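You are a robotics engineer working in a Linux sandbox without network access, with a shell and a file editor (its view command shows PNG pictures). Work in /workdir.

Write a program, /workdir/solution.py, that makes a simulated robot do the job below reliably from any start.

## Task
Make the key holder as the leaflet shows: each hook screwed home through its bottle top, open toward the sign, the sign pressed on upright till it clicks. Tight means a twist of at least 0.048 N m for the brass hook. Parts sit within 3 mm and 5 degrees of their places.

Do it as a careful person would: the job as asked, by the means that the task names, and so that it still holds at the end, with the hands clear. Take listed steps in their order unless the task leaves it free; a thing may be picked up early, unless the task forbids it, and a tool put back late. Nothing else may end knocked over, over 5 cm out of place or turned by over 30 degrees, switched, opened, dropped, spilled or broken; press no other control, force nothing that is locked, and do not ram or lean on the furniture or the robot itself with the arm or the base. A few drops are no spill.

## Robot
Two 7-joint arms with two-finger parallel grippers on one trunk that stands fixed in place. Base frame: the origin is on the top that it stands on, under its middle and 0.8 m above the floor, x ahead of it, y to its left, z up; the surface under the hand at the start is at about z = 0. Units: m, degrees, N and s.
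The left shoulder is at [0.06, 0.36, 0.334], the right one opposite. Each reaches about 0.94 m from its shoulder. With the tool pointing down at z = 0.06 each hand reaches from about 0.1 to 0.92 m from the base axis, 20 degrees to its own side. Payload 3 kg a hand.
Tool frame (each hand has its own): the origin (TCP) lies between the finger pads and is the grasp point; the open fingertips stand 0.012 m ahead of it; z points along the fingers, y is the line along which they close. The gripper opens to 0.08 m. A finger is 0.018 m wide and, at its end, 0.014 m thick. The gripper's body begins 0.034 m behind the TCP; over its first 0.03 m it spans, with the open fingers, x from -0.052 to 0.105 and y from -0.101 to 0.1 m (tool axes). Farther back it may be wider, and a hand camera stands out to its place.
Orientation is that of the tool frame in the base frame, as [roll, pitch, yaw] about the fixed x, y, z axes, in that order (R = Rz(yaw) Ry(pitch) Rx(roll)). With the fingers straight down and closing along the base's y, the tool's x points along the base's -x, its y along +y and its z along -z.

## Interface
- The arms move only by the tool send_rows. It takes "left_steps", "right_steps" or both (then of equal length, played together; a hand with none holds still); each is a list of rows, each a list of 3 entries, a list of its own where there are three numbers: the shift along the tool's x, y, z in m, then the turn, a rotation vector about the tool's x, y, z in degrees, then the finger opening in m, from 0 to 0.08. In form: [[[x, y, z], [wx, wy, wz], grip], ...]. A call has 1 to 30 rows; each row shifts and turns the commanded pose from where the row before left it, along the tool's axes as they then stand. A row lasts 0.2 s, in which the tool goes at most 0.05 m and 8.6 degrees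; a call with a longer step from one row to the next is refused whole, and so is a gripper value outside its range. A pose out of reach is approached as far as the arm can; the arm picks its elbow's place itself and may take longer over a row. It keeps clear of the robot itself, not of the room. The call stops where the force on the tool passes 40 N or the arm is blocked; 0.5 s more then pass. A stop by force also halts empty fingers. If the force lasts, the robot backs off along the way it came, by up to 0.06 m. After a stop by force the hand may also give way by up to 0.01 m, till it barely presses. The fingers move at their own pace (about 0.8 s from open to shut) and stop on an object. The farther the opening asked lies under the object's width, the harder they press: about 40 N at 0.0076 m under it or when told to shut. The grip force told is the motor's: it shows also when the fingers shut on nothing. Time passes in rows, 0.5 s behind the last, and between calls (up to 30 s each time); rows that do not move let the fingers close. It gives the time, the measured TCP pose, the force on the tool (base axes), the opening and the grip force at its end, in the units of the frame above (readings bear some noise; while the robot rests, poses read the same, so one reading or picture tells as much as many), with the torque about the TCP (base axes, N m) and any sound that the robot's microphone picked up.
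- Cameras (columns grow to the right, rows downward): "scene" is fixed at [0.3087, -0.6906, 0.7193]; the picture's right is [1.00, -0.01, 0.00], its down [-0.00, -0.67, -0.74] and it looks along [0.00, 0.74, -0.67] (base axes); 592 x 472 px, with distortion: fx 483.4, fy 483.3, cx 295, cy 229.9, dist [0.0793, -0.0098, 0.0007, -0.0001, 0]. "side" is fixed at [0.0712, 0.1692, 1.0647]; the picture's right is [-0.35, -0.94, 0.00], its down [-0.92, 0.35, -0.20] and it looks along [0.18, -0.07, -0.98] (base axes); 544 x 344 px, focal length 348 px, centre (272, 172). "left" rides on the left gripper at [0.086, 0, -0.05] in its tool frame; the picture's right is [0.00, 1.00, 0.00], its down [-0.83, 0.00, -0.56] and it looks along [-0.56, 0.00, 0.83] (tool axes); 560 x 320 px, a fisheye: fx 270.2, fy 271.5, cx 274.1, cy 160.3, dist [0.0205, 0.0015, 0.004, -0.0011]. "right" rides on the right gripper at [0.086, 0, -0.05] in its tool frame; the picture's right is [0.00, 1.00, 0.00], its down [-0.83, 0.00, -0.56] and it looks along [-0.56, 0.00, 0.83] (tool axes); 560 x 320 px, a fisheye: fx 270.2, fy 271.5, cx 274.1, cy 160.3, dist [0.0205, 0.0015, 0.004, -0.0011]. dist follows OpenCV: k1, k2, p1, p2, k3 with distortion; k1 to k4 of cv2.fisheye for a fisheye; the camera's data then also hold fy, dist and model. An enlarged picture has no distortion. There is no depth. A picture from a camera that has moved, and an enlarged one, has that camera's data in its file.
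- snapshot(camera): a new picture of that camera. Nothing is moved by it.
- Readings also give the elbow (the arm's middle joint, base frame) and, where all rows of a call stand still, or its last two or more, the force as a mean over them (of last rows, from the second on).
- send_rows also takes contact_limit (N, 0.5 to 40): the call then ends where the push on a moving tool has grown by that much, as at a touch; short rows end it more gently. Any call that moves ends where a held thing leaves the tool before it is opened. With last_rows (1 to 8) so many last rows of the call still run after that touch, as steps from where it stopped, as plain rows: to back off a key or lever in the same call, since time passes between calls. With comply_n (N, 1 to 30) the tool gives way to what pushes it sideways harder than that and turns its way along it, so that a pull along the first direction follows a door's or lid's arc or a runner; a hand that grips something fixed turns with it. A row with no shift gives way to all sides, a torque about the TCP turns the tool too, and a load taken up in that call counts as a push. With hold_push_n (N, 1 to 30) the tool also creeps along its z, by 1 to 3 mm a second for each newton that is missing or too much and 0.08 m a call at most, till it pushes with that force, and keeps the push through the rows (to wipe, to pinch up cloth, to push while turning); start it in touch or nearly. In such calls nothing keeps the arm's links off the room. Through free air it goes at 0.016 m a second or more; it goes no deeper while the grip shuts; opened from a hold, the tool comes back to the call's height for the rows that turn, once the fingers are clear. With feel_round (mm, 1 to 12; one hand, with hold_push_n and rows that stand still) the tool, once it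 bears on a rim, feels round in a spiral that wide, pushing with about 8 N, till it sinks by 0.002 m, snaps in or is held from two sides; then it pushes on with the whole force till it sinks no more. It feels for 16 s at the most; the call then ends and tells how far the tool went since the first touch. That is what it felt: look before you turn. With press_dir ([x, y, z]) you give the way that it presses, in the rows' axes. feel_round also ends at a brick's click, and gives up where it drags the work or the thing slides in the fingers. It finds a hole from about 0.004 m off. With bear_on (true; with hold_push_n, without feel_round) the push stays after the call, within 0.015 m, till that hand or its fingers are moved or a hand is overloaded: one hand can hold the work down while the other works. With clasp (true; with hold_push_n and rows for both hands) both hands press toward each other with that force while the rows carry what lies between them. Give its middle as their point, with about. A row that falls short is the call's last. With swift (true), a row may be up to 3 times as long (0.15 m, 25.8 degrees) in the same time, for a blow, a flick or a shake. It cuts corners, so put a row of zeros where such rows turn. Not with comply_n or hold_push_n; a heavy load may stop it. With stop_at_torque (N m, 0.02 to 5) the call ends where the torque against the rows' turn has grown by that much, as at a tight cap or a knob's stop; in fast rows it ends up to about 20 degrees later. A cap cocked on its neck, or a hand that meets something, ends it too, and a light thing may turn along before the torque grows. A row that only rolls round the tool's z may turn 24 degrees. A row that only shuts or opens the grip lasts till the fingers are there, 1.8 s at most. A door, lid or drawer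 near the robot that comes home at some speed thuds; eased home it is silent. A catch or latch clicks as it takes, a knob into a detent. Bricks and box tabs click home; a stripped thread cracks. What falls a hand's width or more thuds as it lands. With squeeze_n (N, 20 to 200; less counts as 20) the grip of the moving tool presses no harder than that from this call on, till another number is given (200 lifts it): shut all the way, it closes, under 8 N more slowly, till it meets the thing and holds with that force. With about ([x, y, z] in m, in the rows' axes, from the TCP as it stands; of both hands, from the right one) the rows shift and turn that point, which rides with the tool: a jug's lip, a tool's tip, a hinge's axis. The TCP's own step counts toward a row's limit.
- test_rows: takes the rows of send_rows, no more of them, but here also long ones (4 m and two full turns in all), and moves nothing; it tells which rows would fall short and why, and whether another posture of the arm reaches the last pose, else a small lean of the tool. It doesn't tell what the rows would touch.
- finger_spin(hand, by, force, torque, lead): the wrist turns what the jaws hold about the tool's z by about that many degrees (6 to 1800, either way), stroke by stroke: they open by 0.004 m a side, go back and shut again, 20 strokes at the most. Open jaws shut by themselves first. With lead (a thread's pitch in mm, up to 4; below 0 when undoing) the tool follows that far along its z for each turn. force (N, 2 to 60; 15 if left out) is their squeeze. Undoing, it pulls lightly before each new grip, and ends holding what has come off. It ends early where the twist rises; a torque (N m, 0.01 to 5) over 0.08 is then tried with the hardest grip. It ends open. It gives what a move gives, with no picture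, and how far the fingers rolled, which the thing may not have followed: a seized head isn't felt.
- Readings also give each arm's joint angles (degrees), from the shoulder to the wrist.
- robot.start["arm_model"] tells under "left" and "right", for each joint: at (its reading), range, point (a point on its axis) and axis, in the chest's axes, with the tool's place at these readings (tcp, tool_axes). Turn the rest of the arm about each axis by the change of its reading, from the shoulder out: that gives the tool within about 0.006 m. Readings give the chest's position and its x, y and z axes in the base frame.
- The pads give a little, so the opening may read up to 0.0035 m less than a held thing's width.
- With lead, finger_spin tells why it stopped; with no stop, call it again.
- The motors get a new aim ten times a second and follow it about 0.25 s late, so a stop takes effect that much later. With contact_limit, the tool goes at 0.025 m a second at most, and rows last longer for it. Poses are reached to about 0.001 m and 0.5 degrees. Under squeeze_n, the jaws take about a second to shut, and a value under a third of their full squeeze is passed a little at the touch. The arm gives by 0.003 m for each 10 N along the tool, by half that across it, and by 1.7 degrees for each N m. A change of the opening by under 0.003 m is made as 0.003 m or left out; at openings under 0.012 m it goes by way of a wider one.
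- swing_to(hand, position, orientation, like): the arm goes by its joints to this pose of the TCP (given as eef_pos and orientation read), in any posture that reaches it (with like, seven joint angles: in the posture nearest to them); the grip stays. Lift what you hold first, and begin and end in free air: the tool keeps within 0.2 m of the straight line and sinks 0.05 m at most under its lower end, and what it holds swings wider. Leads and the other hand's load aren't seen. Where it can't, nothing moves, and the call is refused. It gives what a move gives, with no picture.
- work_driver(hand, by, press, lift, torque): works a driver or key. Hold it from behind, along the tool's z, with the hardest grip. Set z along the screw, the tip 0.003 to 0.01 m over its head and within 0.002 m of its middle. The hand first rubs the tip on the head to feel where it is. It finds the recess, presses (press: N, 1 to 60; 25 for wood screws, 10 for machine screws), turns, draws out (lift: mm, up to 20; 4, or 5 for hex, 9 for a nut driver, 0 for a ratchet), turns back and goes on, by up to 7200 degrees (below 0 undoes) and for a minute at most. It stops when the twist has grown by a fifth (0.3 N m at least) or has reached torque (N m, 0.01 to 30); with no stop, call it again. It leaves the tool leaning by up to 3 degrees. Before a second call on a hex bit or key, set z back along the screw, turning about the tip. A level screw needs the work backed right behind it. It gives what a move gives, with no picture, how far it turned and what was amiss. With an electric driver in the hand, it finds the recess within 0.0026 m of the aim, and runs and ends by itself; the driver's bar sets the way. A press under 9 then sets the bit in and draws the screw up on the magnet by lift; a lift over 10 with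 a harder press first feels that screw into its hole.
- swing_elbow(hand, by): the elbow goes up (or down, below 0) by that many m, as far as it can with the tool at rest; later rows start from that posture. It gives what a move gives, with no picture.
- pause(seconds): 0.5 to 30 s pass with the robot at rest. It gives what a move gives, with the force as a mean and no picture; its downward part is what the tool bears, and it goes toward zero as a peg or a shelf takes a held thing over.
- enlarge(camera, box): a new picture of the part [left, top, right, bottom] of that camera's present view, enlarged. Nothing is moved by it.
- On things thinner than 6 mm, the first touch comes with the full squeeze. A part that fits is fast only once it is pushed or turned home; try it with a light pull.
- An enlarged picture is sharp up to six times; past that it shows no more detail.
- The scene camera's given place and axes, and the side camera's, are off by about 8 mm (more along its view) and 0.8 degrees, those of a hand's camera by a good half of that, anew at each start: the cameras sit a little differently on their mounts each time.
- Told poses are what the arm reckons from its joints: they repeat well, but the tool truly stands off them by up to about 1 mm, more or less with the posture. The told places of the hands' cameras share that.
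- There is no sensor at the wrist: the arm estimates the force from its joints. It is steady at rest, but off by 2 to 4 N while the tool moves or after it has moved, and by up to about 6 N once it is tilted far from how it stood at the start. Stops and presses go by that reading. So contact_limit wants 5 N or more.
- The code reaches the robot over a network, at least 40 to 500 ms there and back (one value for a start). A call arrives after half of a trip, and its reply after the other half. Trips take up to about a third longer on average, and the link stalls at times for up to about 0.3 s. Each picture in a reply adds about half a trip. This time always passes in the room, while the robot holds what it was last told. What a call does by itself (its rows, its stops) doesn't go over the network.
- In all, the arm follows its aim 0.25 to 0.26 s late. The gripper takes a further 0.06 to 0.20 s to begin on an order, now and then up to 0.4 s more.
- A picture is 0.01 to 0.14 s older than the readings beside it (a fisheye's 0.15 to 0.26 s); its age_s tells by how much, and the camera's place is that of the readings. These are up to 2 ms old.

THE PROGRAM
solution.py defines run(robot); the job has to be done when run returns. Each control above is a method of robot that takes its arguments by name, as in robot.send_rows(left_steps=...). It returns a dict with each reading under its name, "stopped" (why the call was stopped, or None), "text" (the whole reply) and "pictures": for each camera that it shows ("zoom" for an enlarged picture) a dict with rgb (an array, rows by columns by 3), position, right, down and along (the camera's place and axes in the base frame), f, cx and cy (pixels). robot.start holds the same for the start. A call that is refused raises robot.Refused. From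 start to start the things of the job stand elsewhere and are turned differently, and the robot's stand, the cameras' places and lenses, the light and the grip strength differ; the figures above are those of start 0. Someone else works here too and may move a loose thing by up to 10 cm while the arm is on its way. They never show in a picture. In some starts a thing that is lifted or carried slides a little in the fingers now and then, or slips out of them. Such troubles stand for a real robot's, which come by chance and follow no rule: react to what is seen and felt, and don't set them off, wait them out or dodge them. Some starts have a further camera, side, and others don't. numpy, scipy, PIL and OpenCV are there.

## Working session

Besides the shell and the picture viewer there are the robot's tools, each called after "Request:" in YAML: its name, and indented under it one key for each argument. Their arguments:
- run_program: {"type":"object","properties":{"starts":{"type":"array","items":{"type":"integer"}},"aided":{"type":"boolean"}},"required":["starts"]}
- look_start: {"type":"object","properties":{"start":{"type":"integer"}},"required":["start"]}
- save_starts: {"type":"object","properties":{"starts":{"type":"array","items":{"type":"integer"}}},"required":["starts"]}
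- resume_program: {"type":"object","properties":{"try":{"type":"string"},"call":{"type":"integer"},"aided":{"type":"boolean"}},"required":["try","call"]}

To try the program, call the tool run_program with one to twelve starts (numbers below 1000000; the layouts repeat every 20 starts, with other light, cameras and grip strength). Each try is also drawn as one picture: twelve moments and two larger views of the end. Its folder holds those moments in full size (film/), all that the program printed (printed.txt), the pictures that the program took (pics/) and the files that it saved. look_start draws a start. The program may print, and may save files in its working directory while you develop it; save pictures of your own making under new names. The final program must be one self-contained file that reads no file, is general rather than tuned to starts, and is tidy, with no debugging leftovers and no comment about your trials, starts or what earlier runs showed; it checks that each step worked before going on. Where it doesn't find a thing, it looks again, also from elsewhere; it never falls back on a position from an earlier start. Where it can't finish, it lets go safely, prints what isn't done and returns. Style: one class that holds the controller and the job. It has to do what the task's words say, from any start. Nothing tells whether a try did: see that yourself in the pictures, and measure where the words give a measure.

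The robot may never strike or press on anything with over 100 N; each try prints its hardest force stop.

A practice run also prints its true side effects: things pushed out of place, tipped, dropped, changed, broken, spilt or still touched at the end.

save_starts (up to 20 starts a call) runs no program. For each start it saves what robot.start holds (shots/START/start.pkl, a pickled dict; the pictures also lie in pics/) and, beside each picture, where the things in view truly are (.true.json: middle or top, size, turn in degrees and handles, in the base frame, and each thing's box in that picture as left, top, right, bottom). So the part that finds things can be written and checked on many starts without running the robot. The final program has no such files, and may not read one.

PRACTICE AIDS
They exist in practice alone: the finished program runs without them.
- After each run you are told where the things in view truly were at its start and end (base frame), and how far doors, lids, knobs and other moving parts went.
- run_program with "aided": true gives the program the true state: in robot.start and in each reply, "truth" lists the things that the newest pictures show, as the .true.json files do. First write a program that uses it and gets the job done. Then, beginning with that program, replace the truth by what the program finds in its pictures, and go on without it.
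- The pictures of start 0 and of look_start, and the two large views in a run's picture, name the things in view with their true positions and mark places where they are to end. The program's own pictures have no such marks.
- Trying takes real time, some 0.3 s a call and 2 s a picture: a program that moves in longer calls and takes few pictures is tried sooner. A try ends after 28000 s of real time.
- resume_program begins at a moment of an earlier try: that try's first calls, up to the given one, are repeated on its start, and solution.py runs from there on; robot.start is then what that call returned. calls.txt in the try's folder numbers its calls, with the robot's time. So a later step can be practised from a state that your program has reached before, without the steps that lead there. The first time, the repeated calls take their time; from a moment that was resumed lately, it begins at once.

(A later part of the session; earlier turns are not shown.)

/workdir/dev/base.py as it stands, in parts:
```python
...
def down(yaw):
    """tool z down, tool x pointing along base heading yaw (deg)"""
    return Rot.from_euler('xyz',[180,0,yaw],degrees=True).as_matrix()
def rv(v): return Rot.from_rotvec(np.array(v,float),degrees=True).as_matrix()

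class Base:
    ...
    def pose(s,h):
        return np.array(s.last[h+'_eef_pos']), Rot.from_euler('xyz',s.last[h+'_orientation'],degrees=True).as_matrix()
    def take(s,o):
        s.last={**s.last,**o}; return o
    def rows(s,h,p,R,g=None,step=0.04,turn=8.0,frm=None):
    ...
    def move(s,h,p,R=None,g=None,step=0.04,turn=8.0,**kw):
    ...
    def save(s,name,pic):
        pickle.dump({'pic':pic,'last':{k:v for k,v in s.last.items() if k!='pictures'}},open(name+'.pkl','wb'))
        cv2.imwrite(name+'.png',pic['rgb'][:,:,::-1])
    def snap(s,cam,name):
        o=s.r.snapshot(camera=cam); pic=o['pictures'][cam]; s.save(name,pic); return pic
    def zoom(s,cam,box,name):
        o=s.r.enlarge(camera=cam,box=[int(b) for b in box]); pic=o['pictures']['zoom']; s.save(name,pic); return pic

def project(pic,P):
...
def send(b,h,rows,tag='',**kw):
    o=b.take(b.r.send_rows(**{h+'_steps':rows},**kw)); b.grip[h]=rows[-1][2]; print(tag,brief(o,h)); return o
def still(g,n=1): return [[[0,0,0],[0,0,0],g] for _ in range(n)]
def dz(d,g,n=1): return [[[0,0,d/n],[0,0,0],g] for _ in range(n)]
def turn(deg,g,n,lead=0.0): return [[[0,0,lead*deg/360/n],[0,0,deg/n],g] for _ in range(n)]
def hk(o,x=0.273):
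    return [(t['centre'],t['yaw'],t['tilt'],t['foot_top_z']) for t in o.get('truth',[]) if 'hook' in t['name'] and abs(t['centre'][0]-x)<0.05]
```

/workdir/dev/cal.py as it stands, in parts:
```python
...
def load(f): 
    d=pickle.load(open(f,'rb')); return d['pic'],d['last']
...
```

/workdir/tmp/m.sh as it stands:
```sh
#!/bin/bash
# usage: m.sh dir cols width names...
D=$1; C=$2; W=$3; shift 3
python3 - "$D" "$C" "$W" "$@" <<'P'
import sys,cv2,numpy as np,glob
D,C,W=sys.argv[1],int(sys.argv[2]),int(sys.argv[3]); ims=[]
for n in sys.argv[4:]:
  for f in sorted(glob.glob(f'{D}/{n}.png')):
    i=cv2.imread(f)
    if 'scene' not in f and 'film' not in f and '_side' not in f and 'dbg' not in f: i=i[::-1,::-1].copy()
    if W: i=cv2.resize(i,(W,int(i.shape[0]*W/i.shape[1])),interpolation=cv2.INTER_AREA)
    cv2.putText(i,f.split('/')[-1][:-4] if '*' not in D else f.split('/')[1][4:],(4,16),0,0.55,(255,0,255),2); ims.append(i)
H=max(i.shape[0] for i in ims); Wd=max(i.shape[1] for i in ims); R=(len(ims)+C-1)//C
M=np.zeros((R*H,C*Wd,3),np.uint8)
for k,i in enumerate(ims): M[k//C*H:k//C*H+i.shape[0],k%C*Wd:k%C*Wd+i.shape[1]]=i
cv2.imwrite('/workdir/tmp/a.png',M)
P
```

View /workdir/tmp/a.png

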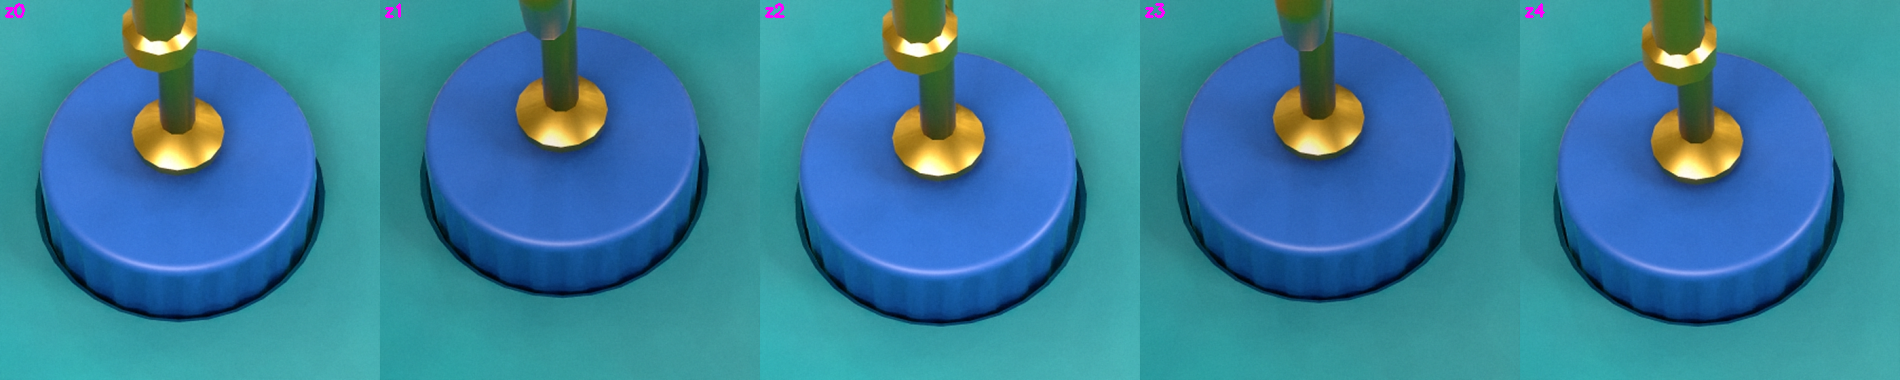

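Request:
resume_program:
  try: "runs/009_start0"
  call: 165
  aided: true

```text
start 0: the program ran to its end; ended at 286 s after 10 calls; force stops 0; side effects: none; picture: runs/010_start0/film.png
truly, at the start (base frame, m): drilled red top middle [0.417, 0.331, 0.015], turned 70.0 degrees; drilled orange top middle [0.335, 0.367, 0.012], turned -54.0 degrees; drilled yellow top middle [0.199, 0.3, 0.015], turned -75.0 degrees; drilled green top middle [0.202, 0.217, 0.015], turned 52.0 degrees; drilled blue top middle [0.329, 0.286, 0.015], turned 120.0 degrees; brass hook middle [0.425, 0.16, 0.061], turned -90.0 degrees; brass hook middle [0.425, 0.085, 0.061], turned -90.0 degrees; brass hook middle [0.425, 0.01, 0.061], turned -90.0 degrees; brass hook middle [0.425, -0.065, 0.061], turned -90.0 degrees; brass hook middle [0.425, -0.14, 0.061], turned -90.0 degrees; white sign middle [0.27, -0.3, 0.016], turned -152.0 degrees; key holder leaflet middle [0.661, 0.158, 0.133], turned -78.0 degrees; wooden hanger middle [0.668, 0.649, 0.006], turned -88.0 degrees; silver top board middle [0.36, 0.645, 0.024], turned -89.0 degrees; key holder board middle [0.33, 0.01, 0.017], turned -90.0 degrees; teal plaque middle [0.295, 0.01, 0.022], turned -90.0 degrees
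truly, at the end (base frame, m): drilled red top middle [0.417, 0.331, 0.015], turned 70.0 degrees; drilled orange top middle [0.335, 0.368, 0.012], turned -53.0 degrees; drilled yellow top middle [0.199, 0.3, 0.015], turned -75.0 degrees; drilled green top middle [0.202, 0.217, 0.015], turned 52.0 degrees; drilled blue top middle [0.274, -0.14, 0.029], turned 124.0 degrees; brass hook middle [0.425, 0.16, 0.061], turned -90.0 degrees; brass hook middle [0.425, 0.085, 0.061], turned -90.0 degrees; brass hook middle [0.425, 0.01, 0.061], turned -90.0 degrees; brass hook middle [0.425, -0.065, 0.061], turned -90.0 degrees; brass hook middle [0.273, -0.139, 0.065], turned 31.0 degrees; white sign middle [0.27, -0.3, 0.016], turned -152.0 degrees; teal plaque middle [0.295, 0.011, 0.022], turned -90.0 degrees; key holder board middle [0.33, 0.01, 0.017], turned -90.0 degrees; cordless screwdriver middle [0.488, -0.507, 0.13], turned -28.0 degrees; bit holder middle [0.57, -0.551, 0.189], turned to 0.0 degrees (shut 0.0, open 360.0); black screw middle [0.252, -0.447, 0.007], turned 26.0 degrees
truly, parts that move: bit holder turns from 0 (shut) to 360 (open) degrees: 0 at the start, 0 to 0 on the way, 0 at the end
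left t 198.7 at [ 0.2734 -0.14    0.1103] err mm [0.2 0.  0.3] deg [-0.2  0.1  0.4] F [-0.7, 0.4, 2.0] w 0.0602
grip t200.1 p[0.2734, -0.1399, 0.1102] o[179.8, -0.1, 179.6] F[-0.7, 0.9, 2.0] T[0.07, -0.22, 0.25] w0.0032 g40.6 
t212.5 p[0.2733, -0.14, 0.11] o[179.7, -0.1, 120.7] F[-0.5, 0.4, 1.5] T[-0.02, -0.24, 0.2] w0.0099 g0.0 ['fingers rolled: 60.0', 'strokes: 2']
[([0.274, -0.14, 0.065], -149.0, 0, [0.016, 0.114])]
t221.2 p[0.2736, -0.14, 0.1098] o[-179.9, -0.3, 0.4] F[-0.3, 0.6, 1.3] T[-0.07, -0.16, 0.1] w0.0102 g0.0 ['fingers rolled: 120.0', 'strokes: 2']
[([0.273, -0.139, 0.065], 90.0, 0, [0.016, 0.114])]
t236.6 p[0.2732, -0.1401, 0.1094] o[-179.9, -0.2, -59.1] F[-0.9, 2.0, 0.4] T[-0.07, -0.34, 0.17] w0.0099 g0.0 ['fingers rolled: 180.0', 'strokes: 2']
[([0.273, -0.139, 0.065], 31.0, 0, [0.016, 0.114])]
t285.8 p[0.2734, -0.1398, 0.1083] o[180.0, -0.7, -59.2] F[-0.8, 0.6, 1.7] T[-0.12, -0.13, 0.1] w0.0298 g0.1 ['fingers rolled: 360.0', 'strokes: 5']
[([0.273, -0.139, 0.065], 31.0, 0, [0.016, 0.114])]
```

```bash
cd /workdir; cat > dev/ex10.py <<'E'
def run(robot):
    b=Base(robot); h='left'; b.grip[h]=0.06
    def tq(rows,**kw):
        o=b.take(robot.send_rows(left_steps=rows,**kw)); b.grip[h]=rows[-1][2]
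        ex=[l for l in o['text'].split('\n') if not l.startswith(('left_','right_','chest','clock','left joints'))]
        return f"{o['left_torque'][2]:.2f}"+(f"/{o['left_width']*1e3:.1f}" if o['left_width']>0.0034 else '')+(str(ex) if ex else '')
    b.move('right',[0.42,-0.33,0.25],down(250))
    b.move('right',[0.38,-0.247,0.10],down(315)@rv([0,-40,0]))
    pic=robot.snapshot(camera='right')['pictures']['right']; u,v=project(pic,[0.273,-0.14,0.036])[0]
    box=[u-24,v-24,u+24,v+24]
    b.zoom('right',box,'s00')
    for s in range(12):
        b.move(h,[0.2730,-0.14,0.110],down(180))
        b.take(robot.send_rows(left_steps=still(0,1),squeeze_n=40))
        a=tq(still(0,4),hold_push_n=6)
        print('stroke',s,a,[tq(turn(30,0,3),hold_push_n=6) for k in range(6)],b.pose(h)[0],tq(still(0.06,1)))
        o=robot.enlarge(camera='right',box=[int(x) for x in box]); b.save(f's{s+1:02d}',o['pictures']['zoom']); print(hk(o))
        b.take(robot.send_rows(left_steps=turn(-180,0.06,8)))
E
cat dev/base.py dev/ex10.py > solution.py
```

```text
(no output)
```

Request:
resume_program:
  try: "runs/009_start0"
  call: 165
  aided: true

```text
start 0: the program ran to its end; ended at 388 s after 148 calls; force stops 0; side effects: none; picture: runs/011_start0/film.png
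truly, at the start (base frame, m): drilled red top middle [0.417, 0.331, 0.015], turned 70.0 degrees; drilled orange top middle [0.335, 0.367, 0.012], turned -54.0 degrees; drilled yellow top middle [0.199, 0.3, 0.015], turned -75.0 degrees; drilled green top middle [0.202, 0.217, 0.015], turned 52.0 degrees; drilled blue top middle [0.329, 0.286, 0.015], turned 120.0 degrees; brass hook middle [0.425, 0.16, 0.061], turned -90.0 degrees; brass hook middle [0.425, 0.085, 0.061], turned -90.0 degrees; brass hook middle [0.425, 0.01, 0.061], turned -90.0 degrees; brass hook middle [0.425, -0.065, 0.061], turned -90.0 degrees; brass hook middle [0.425, -0.14, 0.061], turned -90.0 degrees; white sign middle [0.27, -0.3, 0.016], turned -152.0 degrees; key holder leaflet middle [0.661, 0.158, 0.133], turned -78.0 degrees; wooden hanger middle [0.668, 0.649, 0.006], turned -88.0 degrees; silver top board middle [0.36, 0.645, 0.024], turned -89.0 degrees; key holder board middle [0.33, 0.01, 0.017], turned -90.0 degrees; teal plaque middle [0.295, 0.01, 0.022], turned -90.0 degrees
truly, at the end (base frame, m): drilled red top middle [0.462, 0.334, 0.015], turned 65.0 degrees; drilled orange top middle [0.363, 0.387, 0.006], turned 16.0 degrees; drilled yellow top middle [0.24, 0.325, 0.015], turned -79.0 degrees; drilled green top middle [0.235, 0.241, 0.015], turned 46.0 degrees; drilled blue top middle [0.277, -0.123, 0.032], turned 127.0 degrees; brass hook middle [0.459, 0.159, 0.061], turned -95.0 degrees; brass hook middle [0.45, 0.085, 0.061], turned -95.0 degrees; brass hook middle [0.441, 0.01, 0.061], turned -96.0 degrees; brass hook middle [0.432, -0.064, 0.061], turned -97.0 degrees; brass hook middle [0.274, -0.122, 0.066], turned 92.0 degrees; white sign middle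 [0.252, -0.28, 0.016], turned -158.0 degrees; teal plaque middle [0.317, 0.024, 0.027], turned -96.0 degrees; key holder board middle [0.347, 0.021, 0.017], turned -97.0 degrees; black screw middle [0.285, -0.455, 0.007], turned -24.0 degrees; black screw middle [0.252, -0.447, 0.007], turned 26.0 degrees; black screw middle [0.273, -0.461, 0.007], turned -5.0 degrees
truly, parts that move: bit holder turns from 0 (shut) to 360 (open) degrees: 0 at the start, 0 to 0 on the way, 0 at the end
.1] deg [0.2 0.  0.4] F [0.2, 1.6, 1.8] w 0.0598
stroke 3 0.19 ['0.15', '0.19', '0.06', '0.21', '0.16', '0.20'] [ 0.2732 -0.1402  0.1092] 0.19/60.2
[([0.272, -0.14, 0.064], -90.0, 0, [0.015, 0.113])]
left t 266.2 at [ 0.2728 -0.1396  0.1098] err mm [-0.2  0.4 -0.2] deg [0.1 0.  0.4] F [-1.1, 1.3, 1.7] w 0.0602
stroke 4 0.12 ['0.13', '0.12', '0.16', '0.22', '0.15', '0.09'] [ 0.2727 -0.1398  0.1092] 0.17/59.8
[([0.273, -0.139, 0.064], 90.0, 0, [0.015, 0.113])]
left t 281.2 at [ 0.2735 -0.1399  0.1101] err mm [0.5 0.1 0.1] deg [-0.1 -0.   0.2] F [-2.0, 0.1, 1.6] w 0.0598
stroke 5 0.28 ['0.21', '0.04', '0.16', '0.15', '0.08', '0.28'] [ 0.273  -0.14    0.1096] 0.16/59.5
[([0.273, -0.139, 0.063], -90.0, 0, [0.014, 0.113])]
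left t 295.9 at [ 0.2727 -0.1397  0.1098] err mm [-0.3  0.3 -0.2] deg [-0.3 -0.   0.2] F [0.4, 1.0, 2.1] w 0.0595
stroke 6 0.25 ['1.12/10.9', '4.99/18.9', '1.08/21.1', "0.26['stopped in row 2 (left hand): the held thing left the tool; the commanded pose is now the measured one']", '0.30', '0.19'] [ 0.2755 -0.1338  0.1109] 0.12/58.2
[([0.29, -0.158, 0.072], -91.0, 16, [0.023, 0.121])]
left t 312.1 at [ 0.2727 -0.1404  0.1104] err mm [-0.3 -0.4  0.4] deg [-0.1  0.3  0.6] F [-0.4, 0.6, 1.6] w 0.0598
stroke 7 0.22 ['0.17', '0.18', '0.13', '0.39', '0.26', '0.18'] [ 0.2728 -0.1396  0.0931] 0.15/60.2
[([0.308, -0.146, 0.067], -57.0, 7, [0.016, 0.118])]
left t 327.1 at [ 0.2732 -0.1398  0.1106] err mm [0.2 0.2 0.6] deg [ 0.  -0.3  0.2] F [-1.3, 2.3, 1.0] w 0.0602
stroke 8 0.15 ['0.01', '0.17', '0.18', '0.19', '0.20', '0.16'] [ 0.2736 -0.1404  0.0912] 0.17/59.8
[([0.293, -0.123, 0.067], -167.0, 6, [0.017, 0.117])]
left t 342.2 at [ 0.2733 -0.1398  0.1095] err mm [ 0.3  0.2 -0.5] deg [ 0.  -0.1  0.4] F [-0.7, 0.5, 1.0] w 0.0598
stroke 9 0.27 ['0.15', '0.19', '0.13', '0.15', '0.21', '0.28'] [ 0.2724 -0.1395  0.09  ] 0.19/59.8
[([0.293, -0.123, 0.068], 11.0, 6, [0.018, 0.118])]
left t 357.2 at [ 0.2732 -0.1398  0.1097] err mm [ 0.2  0.2 -0.3] deg [0.2 0.  0.4] F [-0.2, 1.8, 1.0] w 0.0598
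stroke 10 0.11/3.8 ['0.26/3.8', '0.25/3.8', '0.32/3.8', '0.26/3.8', '0.16/3.8', '0.26/3.5'] [ 0.2745 -0.1364  0.1108] 0.25/60.5
[([0.276, -0.122, 0.067], -90.0, 5, [0.015, 0.118])]
left t 372.8 at [ 0.2729 -0.14    0.1098] err mm [-0.1  0.  -0.2] deg [-0.  -0.   0.5] F [-1.5, 0.0, 2.4] w 0.0605
stroke 11 0.18/3.8 ['0.31/3.8', '0.17/3.8', '0.21/3.8', '0.24/3.8', '0.14/3.8', '0.19/3.8'] [ 0.2743 -0.1371  0.1105] 0.12/59.8
[([0.274, -0.122, 0.066], 88.0, 5, [0.015, 0.117])]
```

```bash
cd /workdir; tmp/m.sh runs/011_start0 4 400 's0[0-7]'; grep -n enlarge runs/011_start0/calls.txt | tail -13 | head -8 | tr '\n' ';'; grep stroke runs/011_start0/printed.txt | head -4
```

```text
169:169 204.0 s enlarge;180:180 216.9 s enlarge;192:192 232.8 s enlarge;204:204 247.9 s enlarge;216:216 263.0 s enlarge;228:228 278.0 s enlarge;240:240 292.8 s enlarge;252:252 308.3 s enlarge;stroke 0 0.23 ['0.17', '0.18', '0.22', '0.18', '0.13', '0.16'] [ 0.273  -0.1404  0.1101] 0.16/60.2
stroke 1 0.09 ['0.19', '0.04', '0.15', '0.08', '0.16', '0.25'] [ 0.2726 -0.14    0.1094] 0.26/60.2
stroke 2 0.11 ['0.23', '0.07', '0.21', '0.16', '0.18', '0.18'] [ 0.274  -0.1403  0.1093] 0.22/59.8
stroke 3 0.19 ['0.15', '0.19', '0.06', '0.21', '0.16', '0.20'] [ 0.2732 -0.1402  0.1092] 0.19/60.2
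```

View /workdir/tmp/a.png

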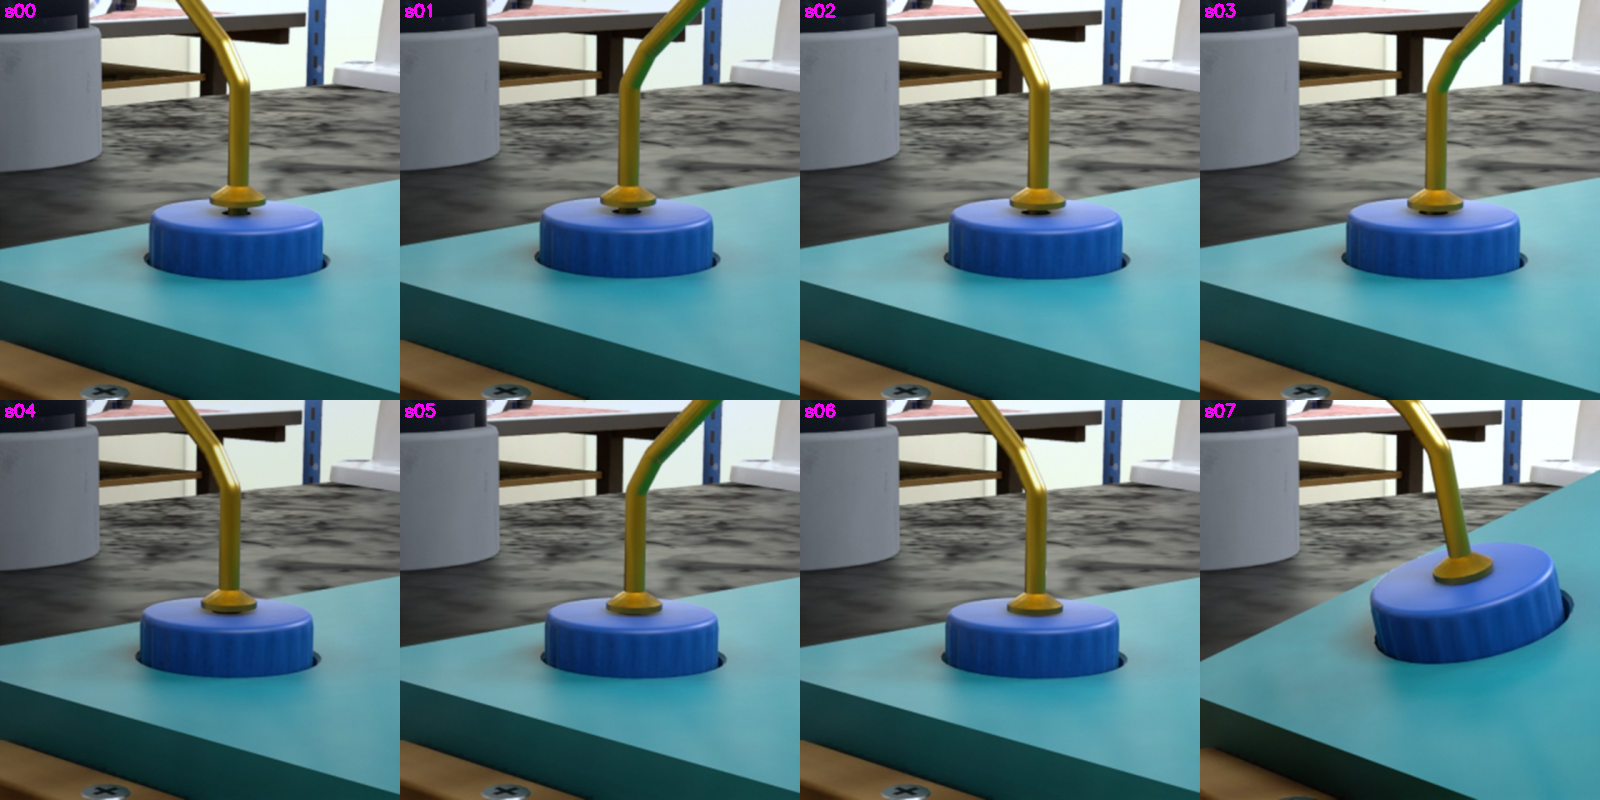

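```bash
cd /workdir; cat > dev/ex11.py <<'E'
def run(robot):
    b=Base(robot); h='left'; b.grip[h]=0.06
    b.move(h,[0.2730,-0.1397,0.109],down(184))
    b.take(robot.send_rows(left_steps=still(0,1),squeeze_n=20))
    for k in range(18):
        o=b.take(robot.send_rows(left_steps=turn(1.5,0,1)+still(0,4)))
        ex=[l for l in o['text'].split('\n') if not l.startswith(('left_','right_','chest','clock','left joints'))]
        t=hk(robot.snapshot(camera='right'))
        print(o['left_orientation'][2],o['left_torque'][2],o['left_width'],o['left_grip_force'],t[0][:3],ex)
        if o['left_torque'][2]>0.6: break
    send(b,h,still(0.06,1),'open')
    print(hk(robot.snapshot(camera='right')))
E
cat dev/base.py dev/ex11.py > solution.py
```

```text
(no output)
```

Request:
resume_program:
  try: "runs/011_start0"
  call: 241
  aided: true

```text
start 0: the program ran to its end; ended at 332 s after 38 calls; force stops 0; side effects: none; picture: runs/012_start0/film.png
truly, at the start (base frame, m): drilled red top middle [0.417, 0.331, 0.015], turned 70.0 degrees; drilled orange top middle [0.335, 0.367, 0.012], turned -54.0 degrees; drilled yellow top middle [0.199, 0.3, 0.015], turned -75.0 degrees; drilled green top middle [0.202, 0.217, 0.015], turned 52.0 degrees; drilled blue top middle [0.329, 0.286, 0.015], turned 120.0 degrees; brass hook middle [0.425, 0.16, 0.061], turned -90.0 degrees; brass hook middle [0.425, 0.085, 0.061], turned -90.0 degrees; brass hook middle [0.425, 0.01, 0.061], turned -90.0 degrees; brass hook middle [0.425, -0.065, 0.061], turned -90.0 degrees; brass hook middle [0.425, -0.14, 0.061], turned -90.0 degrees; white sign middle [0.27, -0.3, 0.016], turned -152.0 degrees; key holder leaflet middle [0.661, 0.158, 0.133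], turned -78.0 degrees; wooden hanger middle [0.668, 0.649, 0.006], turned -88.0 degrees; silver top board middle [0.36, 0.645, 0.024], turned -89.0 degrees; key holder board middle [0.33, 0.01, 0.017], turned -90.0 degrees; teal plaque middle [0.295, 0.01, 0.022], turned -90.0 degrees
truly, at the end (base frame, m): drilled red top middle [0.417, 0.331, 0.015], turned 70.0 degrees; drilled orange top middle [0.335, 0.368, 0.012], turned -53.0 degrees; drilled yellow top middle [0.199, 0.3, 0.015], turned -75.0 degrees; drilled green top middle [0.202, 0.217, 0.015], turned 52.0 degrees; drilled blue top middle [0.273, -0.14, 0.029], turned 124.0 degrees; brass hook middle [0.425, 0.16, 0.061], turned -90.0 degrees; brass hook middle [0.425, 0.085, 0.061], turned -90.0 degrees; brass hook middle [0.425, 0.01, 0.061], turned -90.0 degrees; brass hook middle [0.425, -0.065, 0.061], turned -90.0 degrees; brass hook middle [0.273, -0.139, 0.063], turned -90.0 degrees; white sign middle [0.27, -0.3, 0.016], turned -152.0 degrees; teal plaque middle [0.295, 0.011, 0.022], turned -90.0 degrees; key holder board middle [0.33, 0.01, 0.017], turned -90.0 degrees; black screw middle [0.285, -0.455, 0.007], turned -24.0 degrees; black screw middle [0.252, -0.447, 0.007], turned 26.0 degrees; black screw middle [0.273, -0.461, 0.007], turned -5.0 degrees
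truly, parts that move: bit holder turns from 0 (shut) to 360 (open) degrees: 0 at the start, 0 to 0 on the way, 0 at the end
left t 295.9 at [ 0.2733 -0.1398  0.1088] err mm [ 0.3 -0.1 -0.2] deg [-0.3 -0.   0.3] F [1.1, 2.1, 2.2] w 0.0595
-177.6 0.17 0.0035 20.4 ([0.273, -0.139, 0.063], -87.0, 0) []
-179.0 0.19 0.0035 21.3 ([0.273, -0.139, 0.063], -89.0, 0) []
179.3 0.24 0.0035 21.0 ([0.273, -0.139, 0.063], -90.0, 0) []
178.3 0.41 0.0035 21.8 ([0.273, -0.139, 0.063], -90.0, 0) []
177.0 0.47 0.0038 22.4 ([0.273, -0.139, 0.063], -90.0, 0) []
175.5 0.51 0.0042 20.9 ([0.273, -0.139, 0.063], -90.0, 0) []
174.0 0.57 0.0048 22.1 ([0.273, -0.139, 0.063], -90.0, 0) []
172.5 0.57 0.0051 20.7 ([0.273, -0.139, 0.063], -90.0, 0) []
171.0 0.5 0.0058 22.6 ([0.273, -0.139, 0.063], -90.0, 0) []
169.4 0.57 0.0061 21.4 ([0.273, -0.139, 0.063], -90.0, 0) []
168.1 0.56 0.0064 23.0 ([0.273, -0.139, 0.063], -90.0, 0) []
166.4 0.55 0.007 21.2 ([0.273, -0.139, 0.063], -90.0, 0) []
165.1 0.58 0.0074 22.8 ([0.273, -0.139, 0.063], -90.0, 0) []
163.2 0.53 0.008 20.9 ([0.273, -0.139, 0.063], -90.0, 0) []
162.0 0.6 0.0083 22.4 ([0.273, -0.139, 0.063], -90.0, 0) []
160.3 0.6 0.009 21.2 ([0.273, -0.139, 0.063], -90.0, 0) []
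159.2 0.62 0.0093 22.2 ([0.273, -0.139, 0.063], -90.0, 0) []
open t331.9 p[0.2732, -0.1399, 0.1083] o[-179.9, -0.1, 157.9] F[-0.6, 1.2, 0.7] T[-0.02, -0.22, 0.13] w0.0605 g0.0 
[([0.273, -0.139, 0.063], -90.0, 0, [0.014, 0.113])]
```

```bash
cd /workdir; cat > dev/ex12.py <<'E'
def run(robot):
    b=Base(robot); h='left'
    def sg(): 
        o=robot.snapshot(camera='scene')
        return [(t['name'][:5],t['centre'],t['yaw'],t['tilt']) for t in o['truth'] if 'sign' in t['name'] or 'plaque' in t['name'] or ('hook' in t['name'] and (t['tilt'] or t['yaw']!=-90))]
    b.move('right',[0.55,-0.5,0.45],down(180))
    b.move(h,[0.42,0.3,0.27],down(180))
    a=np.radians(-152); u=np.array([np.cos(a),np.sin(a),0]); G=np.array([0.27,-0.3,0])+0.0375*u
    b.move(h,G+[0,0,0.2],down(28),g=0.055)
    b.move(h,G+[0,0,0.07],down(28))
    b.snap(h,'a0')
    b.move(h,G+[0,0,0.024],down(28))
    send(b,h,still(0,1),'grip',squeeze_n=40)
    b.move(h,G+[0,0,0.16],down(28))
    b.snap(h,'a1'); print(sg())
    b.move(h,[0.327,0.01-0.0375,0.16],down(90))
    b.move(h,[0.327,0.01-0.0375,0.075],down(90),contact_limit=6)
    b.snap(h,'a2'); print(sg())
    b.move(h,[0.327,0.01-0.0375,0.056],down(90),contact_limit=6)
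    send(b,h,dz(0.016,0,16),'down',contact_limit=6)
    b.snap(h,'a3'); print(sg()); b.zoom('scene',[220,150,400,330],'a3scene')
    send(b,h,still(0.045,1),'open')
    b.move(h,[0.327,0.01-0.0375,0.16],down(90))
    print(sg())
    b.move(h,[0.327,0.01,0.16],down(180),g=0.0)
    b.move(h,[0.327,0.01,0.07],down(180))
    b.zoom(h,[150,120,400,319],'a4')
    send(b,h,dz(0.02,0,20),'touch',contact_limit=6)
    for k in range(14):
        o=send(b,h,dz(0.001,0,1)+still(0,2),'press')
        if o['left_wrist_force'][2]>30: break
    print(sg())
    b.move(h,[0.327,0.01,0.07],down(180))
    b.zoom(h,[150,120,400,319],'a5')
    print(sg())
E
cat dev/base.py dev/ex12.py > solution.py
```

```text
(no output)
```

Request:
run_program:
  starts: [0]
  aided: true

```text
start 0: the program ran to its end; ended at 56 s after 42 calls; force stops 0; side effects: none; picture: runs/013_start0/film.png
truly, at the start (base frame, m): drilled red top middle [0.417, 0.331, 0.015], turned 70.0 degrees; drilled orange top middle [0.335, 0.367, 0.012], turned -54.0 degrees; drilled yellow top middle [0.199, 0.3, 0.015], turned -75.0 degrees; drilled green top middle [0.202, 0.217, 0.015], turned 52.0 degrees; drilled blue top middle [0.329, 0.286, 0.015], turned 120.0 degrees; brass hook middle [0.425, 0.16, 0.061], turned -90.0 degrees; brass hook middle [0.425, 0.085, 0.061], turned -90.0 degrees; brass hook middle [0.425, 0.01, 0.061], turned -90.0 degrees; brass hook middle [0.425, -0.065, 0.061], turned -90.0 degrees; brass hook middle [0.425, -0.14, 0.061], turned -90.0 degrees; white sign middle [0.27, -0.3, 0.016], turned -152.0 degrees; key holder leaflet middle [0.661, 0.158, 0.133], turned -78.0 degrees; wooden hanger middle [0.668, 0.649, 0.006], turned -88.0 degrees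; silver top board middle [0.36, 0.645, 0.024], turned -89.0 degrees; key holder board middle [0.33, 0.01, 0.017], turned -90.0 degrees; teal plaque middle [0.295, 0.01, 0.022], turned -90.0 degrees
truly, at the end (base frame, m): drilled red top middle [0.417, 0.331, 0.015], turned 70.0 degrees; drilled orange top middle [0.335, 0.367, 0.012], turned -53.0 degrees; drilled yellow top middle [0.199, 0.3, 0.015], turned -75.0 degrees; drilled green top middle [0.202, 0.217, 0.015], turned 52.0 degrees; drilled blue top middle [0.329, 0.286, 0.015], turned 120.0 degrees; brass hook middle [0.425, 0.16, 0.061], turned -90.0 degrees; brass hook middle [0.425, 0.085, 0.061], turned -90.0 degrees; brass hook middle [0.425, 0.01, 0.061], turned -90.0 degrees; brass hook middle [0.425, -0.065, 0.061], turned -90.0 degrees; brass hook middle [0.425, -0.14, 0.061], turned -90.0 degrees; white sign middle [0.327, 0.01, 0.034], turned -90.0 degrees; teal plaque middle [0.295, 0.01, 0.022], turned -90.0 degrees; key holder board middle [0.33, 0.01, 0.017], turned -90.0 degrees; bit holder middle [0.57, -0.551, 0.189], turned to 0.0 degrees (shut 0.0, open 360.0); cordless screwdriver middle [0.488, -0.507, 0.13], turned -28.0 degrees; orange spray button middle [0.77, -0.47, 0.19], slid to -0.0 (shut 0.0, open 0.003)
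truly, parts that move: orange spray button slides from 0 (shut) to 3 (open) mm: -0 at the start, -0 to -0 on the way, -0 at the end; silver spray button slides from 0 (shut) to 3 (open) mm: -0 at the start, -0 to -0 on the way, -0 at the end; bit holder turns from 0 (shut) to 360 (open) degrees: 0 at the start, 0 to 0 on the way, 0 at the end
l ', [0.295, 0.01, 0.022], -90.0, 0)]
open t29.7 p[0.3275, -0.0277, 0.0429] o[180.0, -0.2, 90.0] F[-0.1, 2.6, 1.1] T[-0.13, -0.05, 0.13] w0.0451 g0.2 
left t 30.9 at [ 0.3266 -0.0264  0.1596] err mm [-0.4  1.1 -0.4] deg [ 0.1 -0.3  0.1] F [-0.4, 1.7, 0.5] w 0.0451
[('white', [0.327, 0.01, 0.035], -90.0, 0), ('teal ', [0.295, 0.01, 0.022], -90.0, 0)]
left t 34.2 at [0.3274 0.0094 0.1592] err mm [ 0.4 -0.6 -0.8] deg [-0.1 -0.1 -0.1] F [-0.9, 2.4, 2.1] w 0.0
left t 35.5 at [0.3264 0.0098 0.0708] err mm [-0.6 -0.2  0.8] deg [-0.2  0.  -0.2] F [-0.2, 0.3, 2.5] w 0.0
touch t39.9 p[0.3267, 0.0099, 0.0551] o[179.9, 0.1, -179.8] F[-0.7, 1.1, 2.6] T[-0.15, -0.17, 0.34] w0.0 g31.3 ["stopped in row 18 (left hand): the force on the tool changed by as much as was asked; the commanded pose now lies on the row's line, as far along as the tool got"]
press t41.1 p[0.3267, 0.0098, 0.055] o[179.9, 0.1, -179.8] F[-0.8, 1.8, 5.0] T[-0.17, -0.13, 0.32] w0.0 g31.5 
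press t42.3 p[0.3268, 0.0097, 0.0549] o[-180.0, 0.1, -179.8] F[-1.4, 2.6, 7.8] T[-0.17, -0.13, 0.3] w0.0 g30.9 
press t43.6 p[0.327, 0.0095, 0.0549] o[-180.0, 0.1, -179.8] F[-2.3, 3.2, 10.5] T[-0.18, -0.2, 0.29] w0.0 g31.0 
press t44.8 p[0.327, 0.0094, 0.0548] o[-180.0, 0.1, -179.8] F[-1.0, 4.1, 12.9] T[-0.16, -0.2, 0.27] w0.0 g30.8 
press t46.0 p[0.3275, 0.0094, 0.0549] o[-180.0, 0.2, -179.8] F[-1.6, 4.9, 15.8] T[-0.16, -0.19, 0.28] w0.0 g31.0 
press t47.2 p[0.3275, 0.0094, 0.0548] o[-179.9, 0.2, -179.8] F[-2.0, 3.0, 18.0] T[-0.14, -0.16, 0.27] w0.0 g30.8 
press t48.5 p[0.3275, 0.0093, 0.0548] o[-179.9, 0.2, -179.8] F[-3.0, 3.7, 20.8] T[-0.13, -0.14, 0.29] w0.0 g30.5 
press t49.7 p[0.3269, 0.0095, 0.0539] o[180.0, 0.2, -179.8] F[-3.8, 4.3, 21.2] T[-0.11, -0.11, 0.3] w0.0 g31.1 ['heard: snap']
press t50.9 p[0.3269, 0.0093, 0.0539] o[180.0, 0.1, -179.9] F[-6.1, 4.5, 23.9] T[-0.09, -0.09, 0.27] w0.0 g30.3 
press t52.2 p[0.3271, 0.0093, 0.0539] o[180.0, 0.1, -179.9] F[-6.4, 5.5, 26.9] T[-0.08, -0.08, 0.26] w0.0 g31.4 
press t53.4 p[0.3272, 0.0093, 0.0539] o[-179.9, 0.2, -179.9] F[-4.6, 6.2, 29.0] T[-0.07, -0.05, 0.26] w0.0 g31.1 
press t54.6 p[0.3273, 0.0092, 0.0538] o[-179.9, 0.2, -179.9] F[-5.3, 6.9, 32.2] T[-0.05, -0.03, 0.25] w0.0 g30.8 
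[('white', [0.327, 0.01, 0.034], -90.0, 0), ('teal ', [0.295, 0.01, 0.022], -90.0, 0)]
left t 55.7 at [0.3268 0.0117 0.0585] err mm [ -0.2   1.7 -11.5] deg [ 0.   0.3 -0.1] F [-2.3, 1.1, 2.9] w 0.0
[('white', [0.327, 0.01, 0.034], -90.0, 0), ('teal ', [0.295, 0.01, 0.022], -90.0, 0)]
```

```bash
cd /workdir; D=runs/013_start0; sed -n '5,16p' $D/printed.txt | cut -c1-250; tmp/m.sh $D 4 480 'a[0-3]' a3scene a4 a5; python3 -c "
import pickle
d=pickle.load(open('runs/013_start0/a5.pkl','rb')); print([k for k in d['last']])"
```

```text
left t 12.3 at [ 0.2371 -0.3171  0.025 ] err mm [0.2 0.5 1. ] deg [-0.1  0.1  0. ] F [-0.9, 1.9, 0.5] w 0.055
grip t13.6 p[0.2373, -0.3166, 0.0239] o[179.9, -0.1, 28.0] F[-1.1, 0.1, 1.2] T[0.15, -0.07, 0.17] w0.0291 g40.4 
left t 15.1 at [ 0.2376 -0.3179  0.1608] err mm [ 0.7 -0.3  0.8] deg [-0.1  0.1  0. ] F [-1.4, 1.5, 0.1] w 0.0291
[('white', [0.269, -0.301, 0.152], -152.0, 0)]
left t 17.9 at [ 0.3256 -0.0265  0.1598] err mm [-1.4  1.  -0.2] deg [-0.1 -0.1 -0.3] F [-1.5, 1.0, 1.8] w 0.0291
left t 22.2 at [ 0.3257 -0.0279  0.0749] err mm [-1.3 -0.4 -0.1] deg [-0.   0.2  0.1] F [-0.2, 0.3, 1.9] w 0.0291
[('white', [0.326, 0.01, 0.067], -90.0, 0), ('teal ', [0.295, 0.01, 0.022], -90.0, 0)]
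left t 24.1 at [ 0.3275 -0.0279  0.0562] err mm [ 0.5 -0.4  0.2] deg [-0.   0.2  0.1] F [-1.0, 0.6, 1.6] w 0.0291
down t28.1 p[0.3275, -0.0277, 0.043] o[180.0, -0.2, 89.9] F[-0.7, 3.0, 2.5] T[-0.19, -0.05, 0.17] w0.0291 g40.4 ["stopped in row 16 (left hand): the force on the tool changed by as much as was asked; the commanded pose now lies on the row's line, as 
[('white', [0.327, 0.01, 0.035], -90.0, 0), ('teal ', [0.295, 0.01, 0.022], -90.0, 0)]
open t29.7 p[0.3275, -0.0277, 0.0429] o[180.0, -0.2, 90.0] F[-0.1, 2.6, 1.1] T[-0.13, -0.05, 0.13] w0.0451 g0.2 
left t 30.9 at [ 0.3266 -0.0264  0.1596] err mm [-0.4  1.1 -0.4] deg [ 0.1 -0.3  0.1] F [-0.4, 1.7, 0.5] w 0.0451
['stopped', 'text', 'clock', 'left_eef_pos', 'left_orientation', 'left_wrist_force', 'left_torque', 'left_width', 'left_grip_force', 'left_joint angles', 'left_elbow', 'right_eef_pos', 'right_orientation', 'right_wrist_force', 'right_torque', 'right_width', 'right_grip_force', 'right_joint angles', 'right_elbow', 'chest position', 'chest axes', 'truth', 'arm_model', "right joints allow a turn about the tool's z of", "left joints allow a turn about the tool's z of", 'left_mean force', 'right_mean force', 'stopped in row 16 (left hand)', 'stopped in row 18 (left hand)', 'heard']
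```

View /workdir/tmp/a.png

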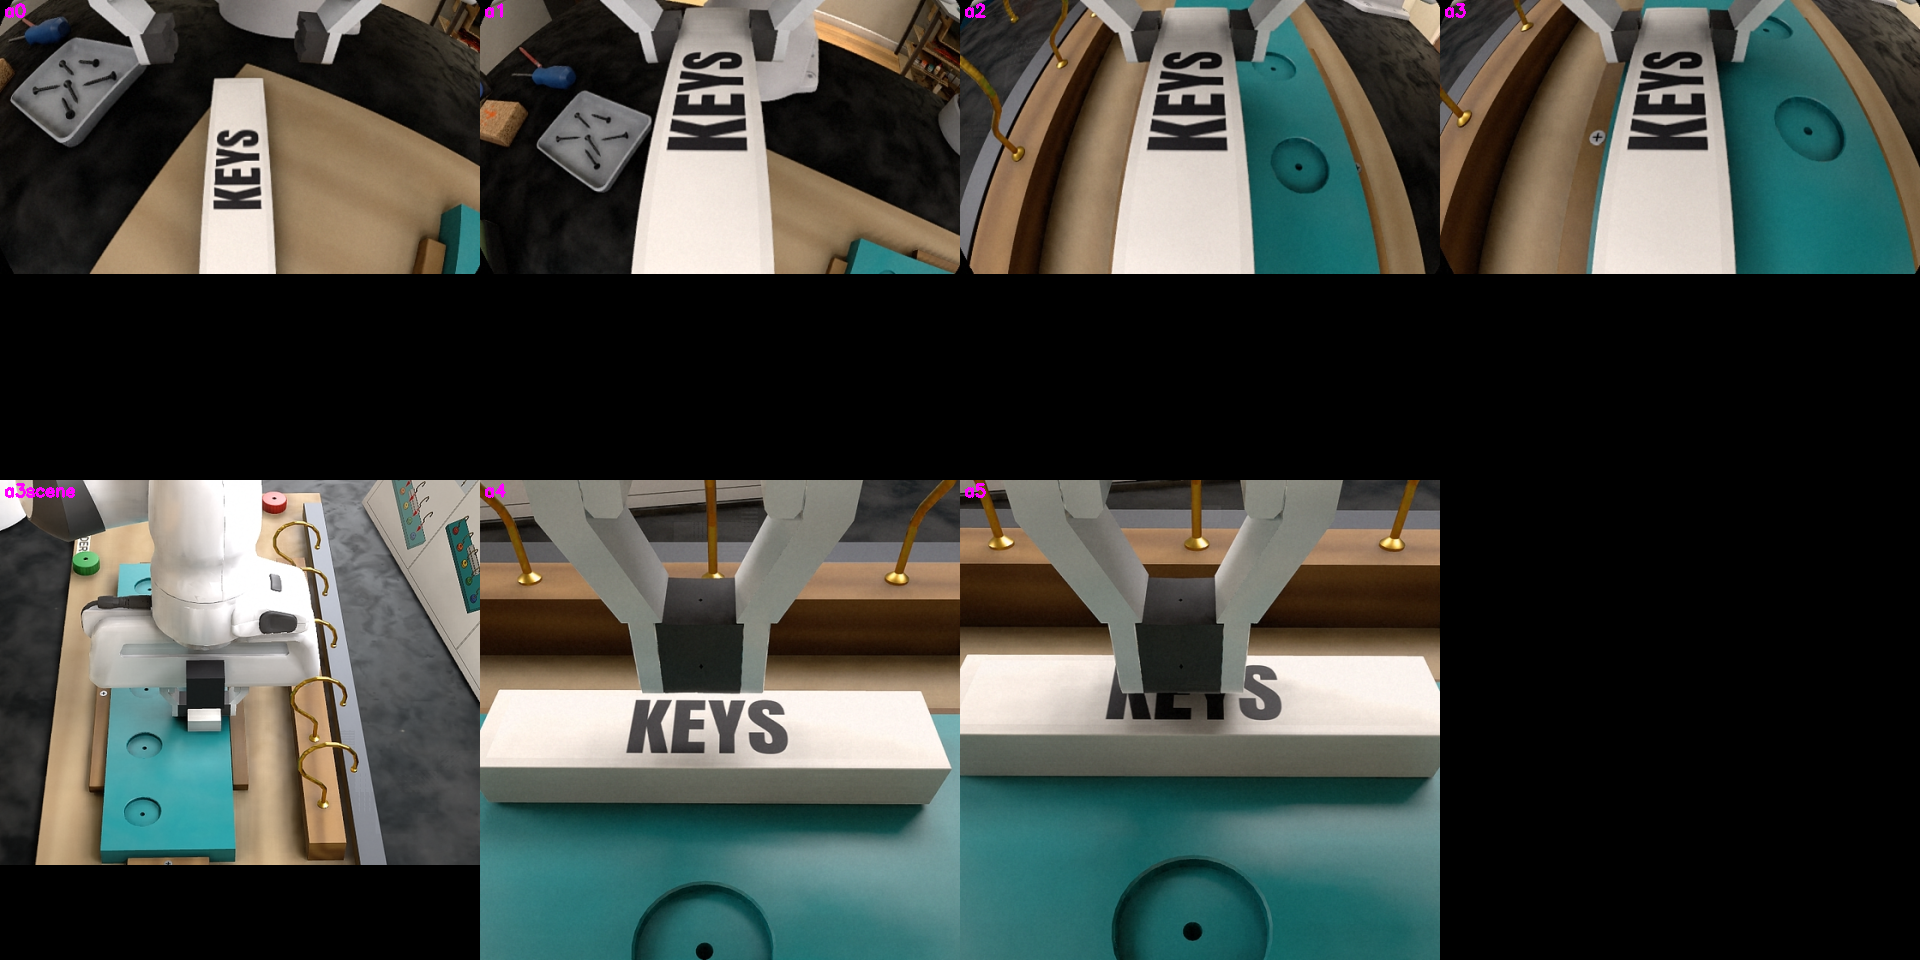

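```bash
cd /workdir; cat > dev/ex13.py <<'E'
def run(robot):
    b=Base(robot); h='left'; b.grip[h]=0.0
    b.move(h,[0.2731,-0.14,0.138],down(120))
    send(b,h,still(0,3),'over')
    b.move(h,[0.2731,-0.14,0.136],down(120))
    send(b,h,dz(0.028,0,14),'down',contact_limit=6)
    o=send(b,h,turn(120,0,6,0.0005),'first',stop_at_torque=0.25,squeeze_n=20)
    for s in range(16):
        b.take(robot.send_rows(left_steps=still(0.06,1)+turn(-180,0.06,8)+still(0.06,2)+still(0,1)))
        o=send(b,h,turn(180,0,8,0.0005),f's{s}',stop_at_torque=0.25)
        print(hk(robot.snapshot(camera='scene')))
        if o['stopped'] or o['left_width']>0.0045: break
E
cat dev/base.py dev/ex13.py > solution.py
```

```text
(no output)
```

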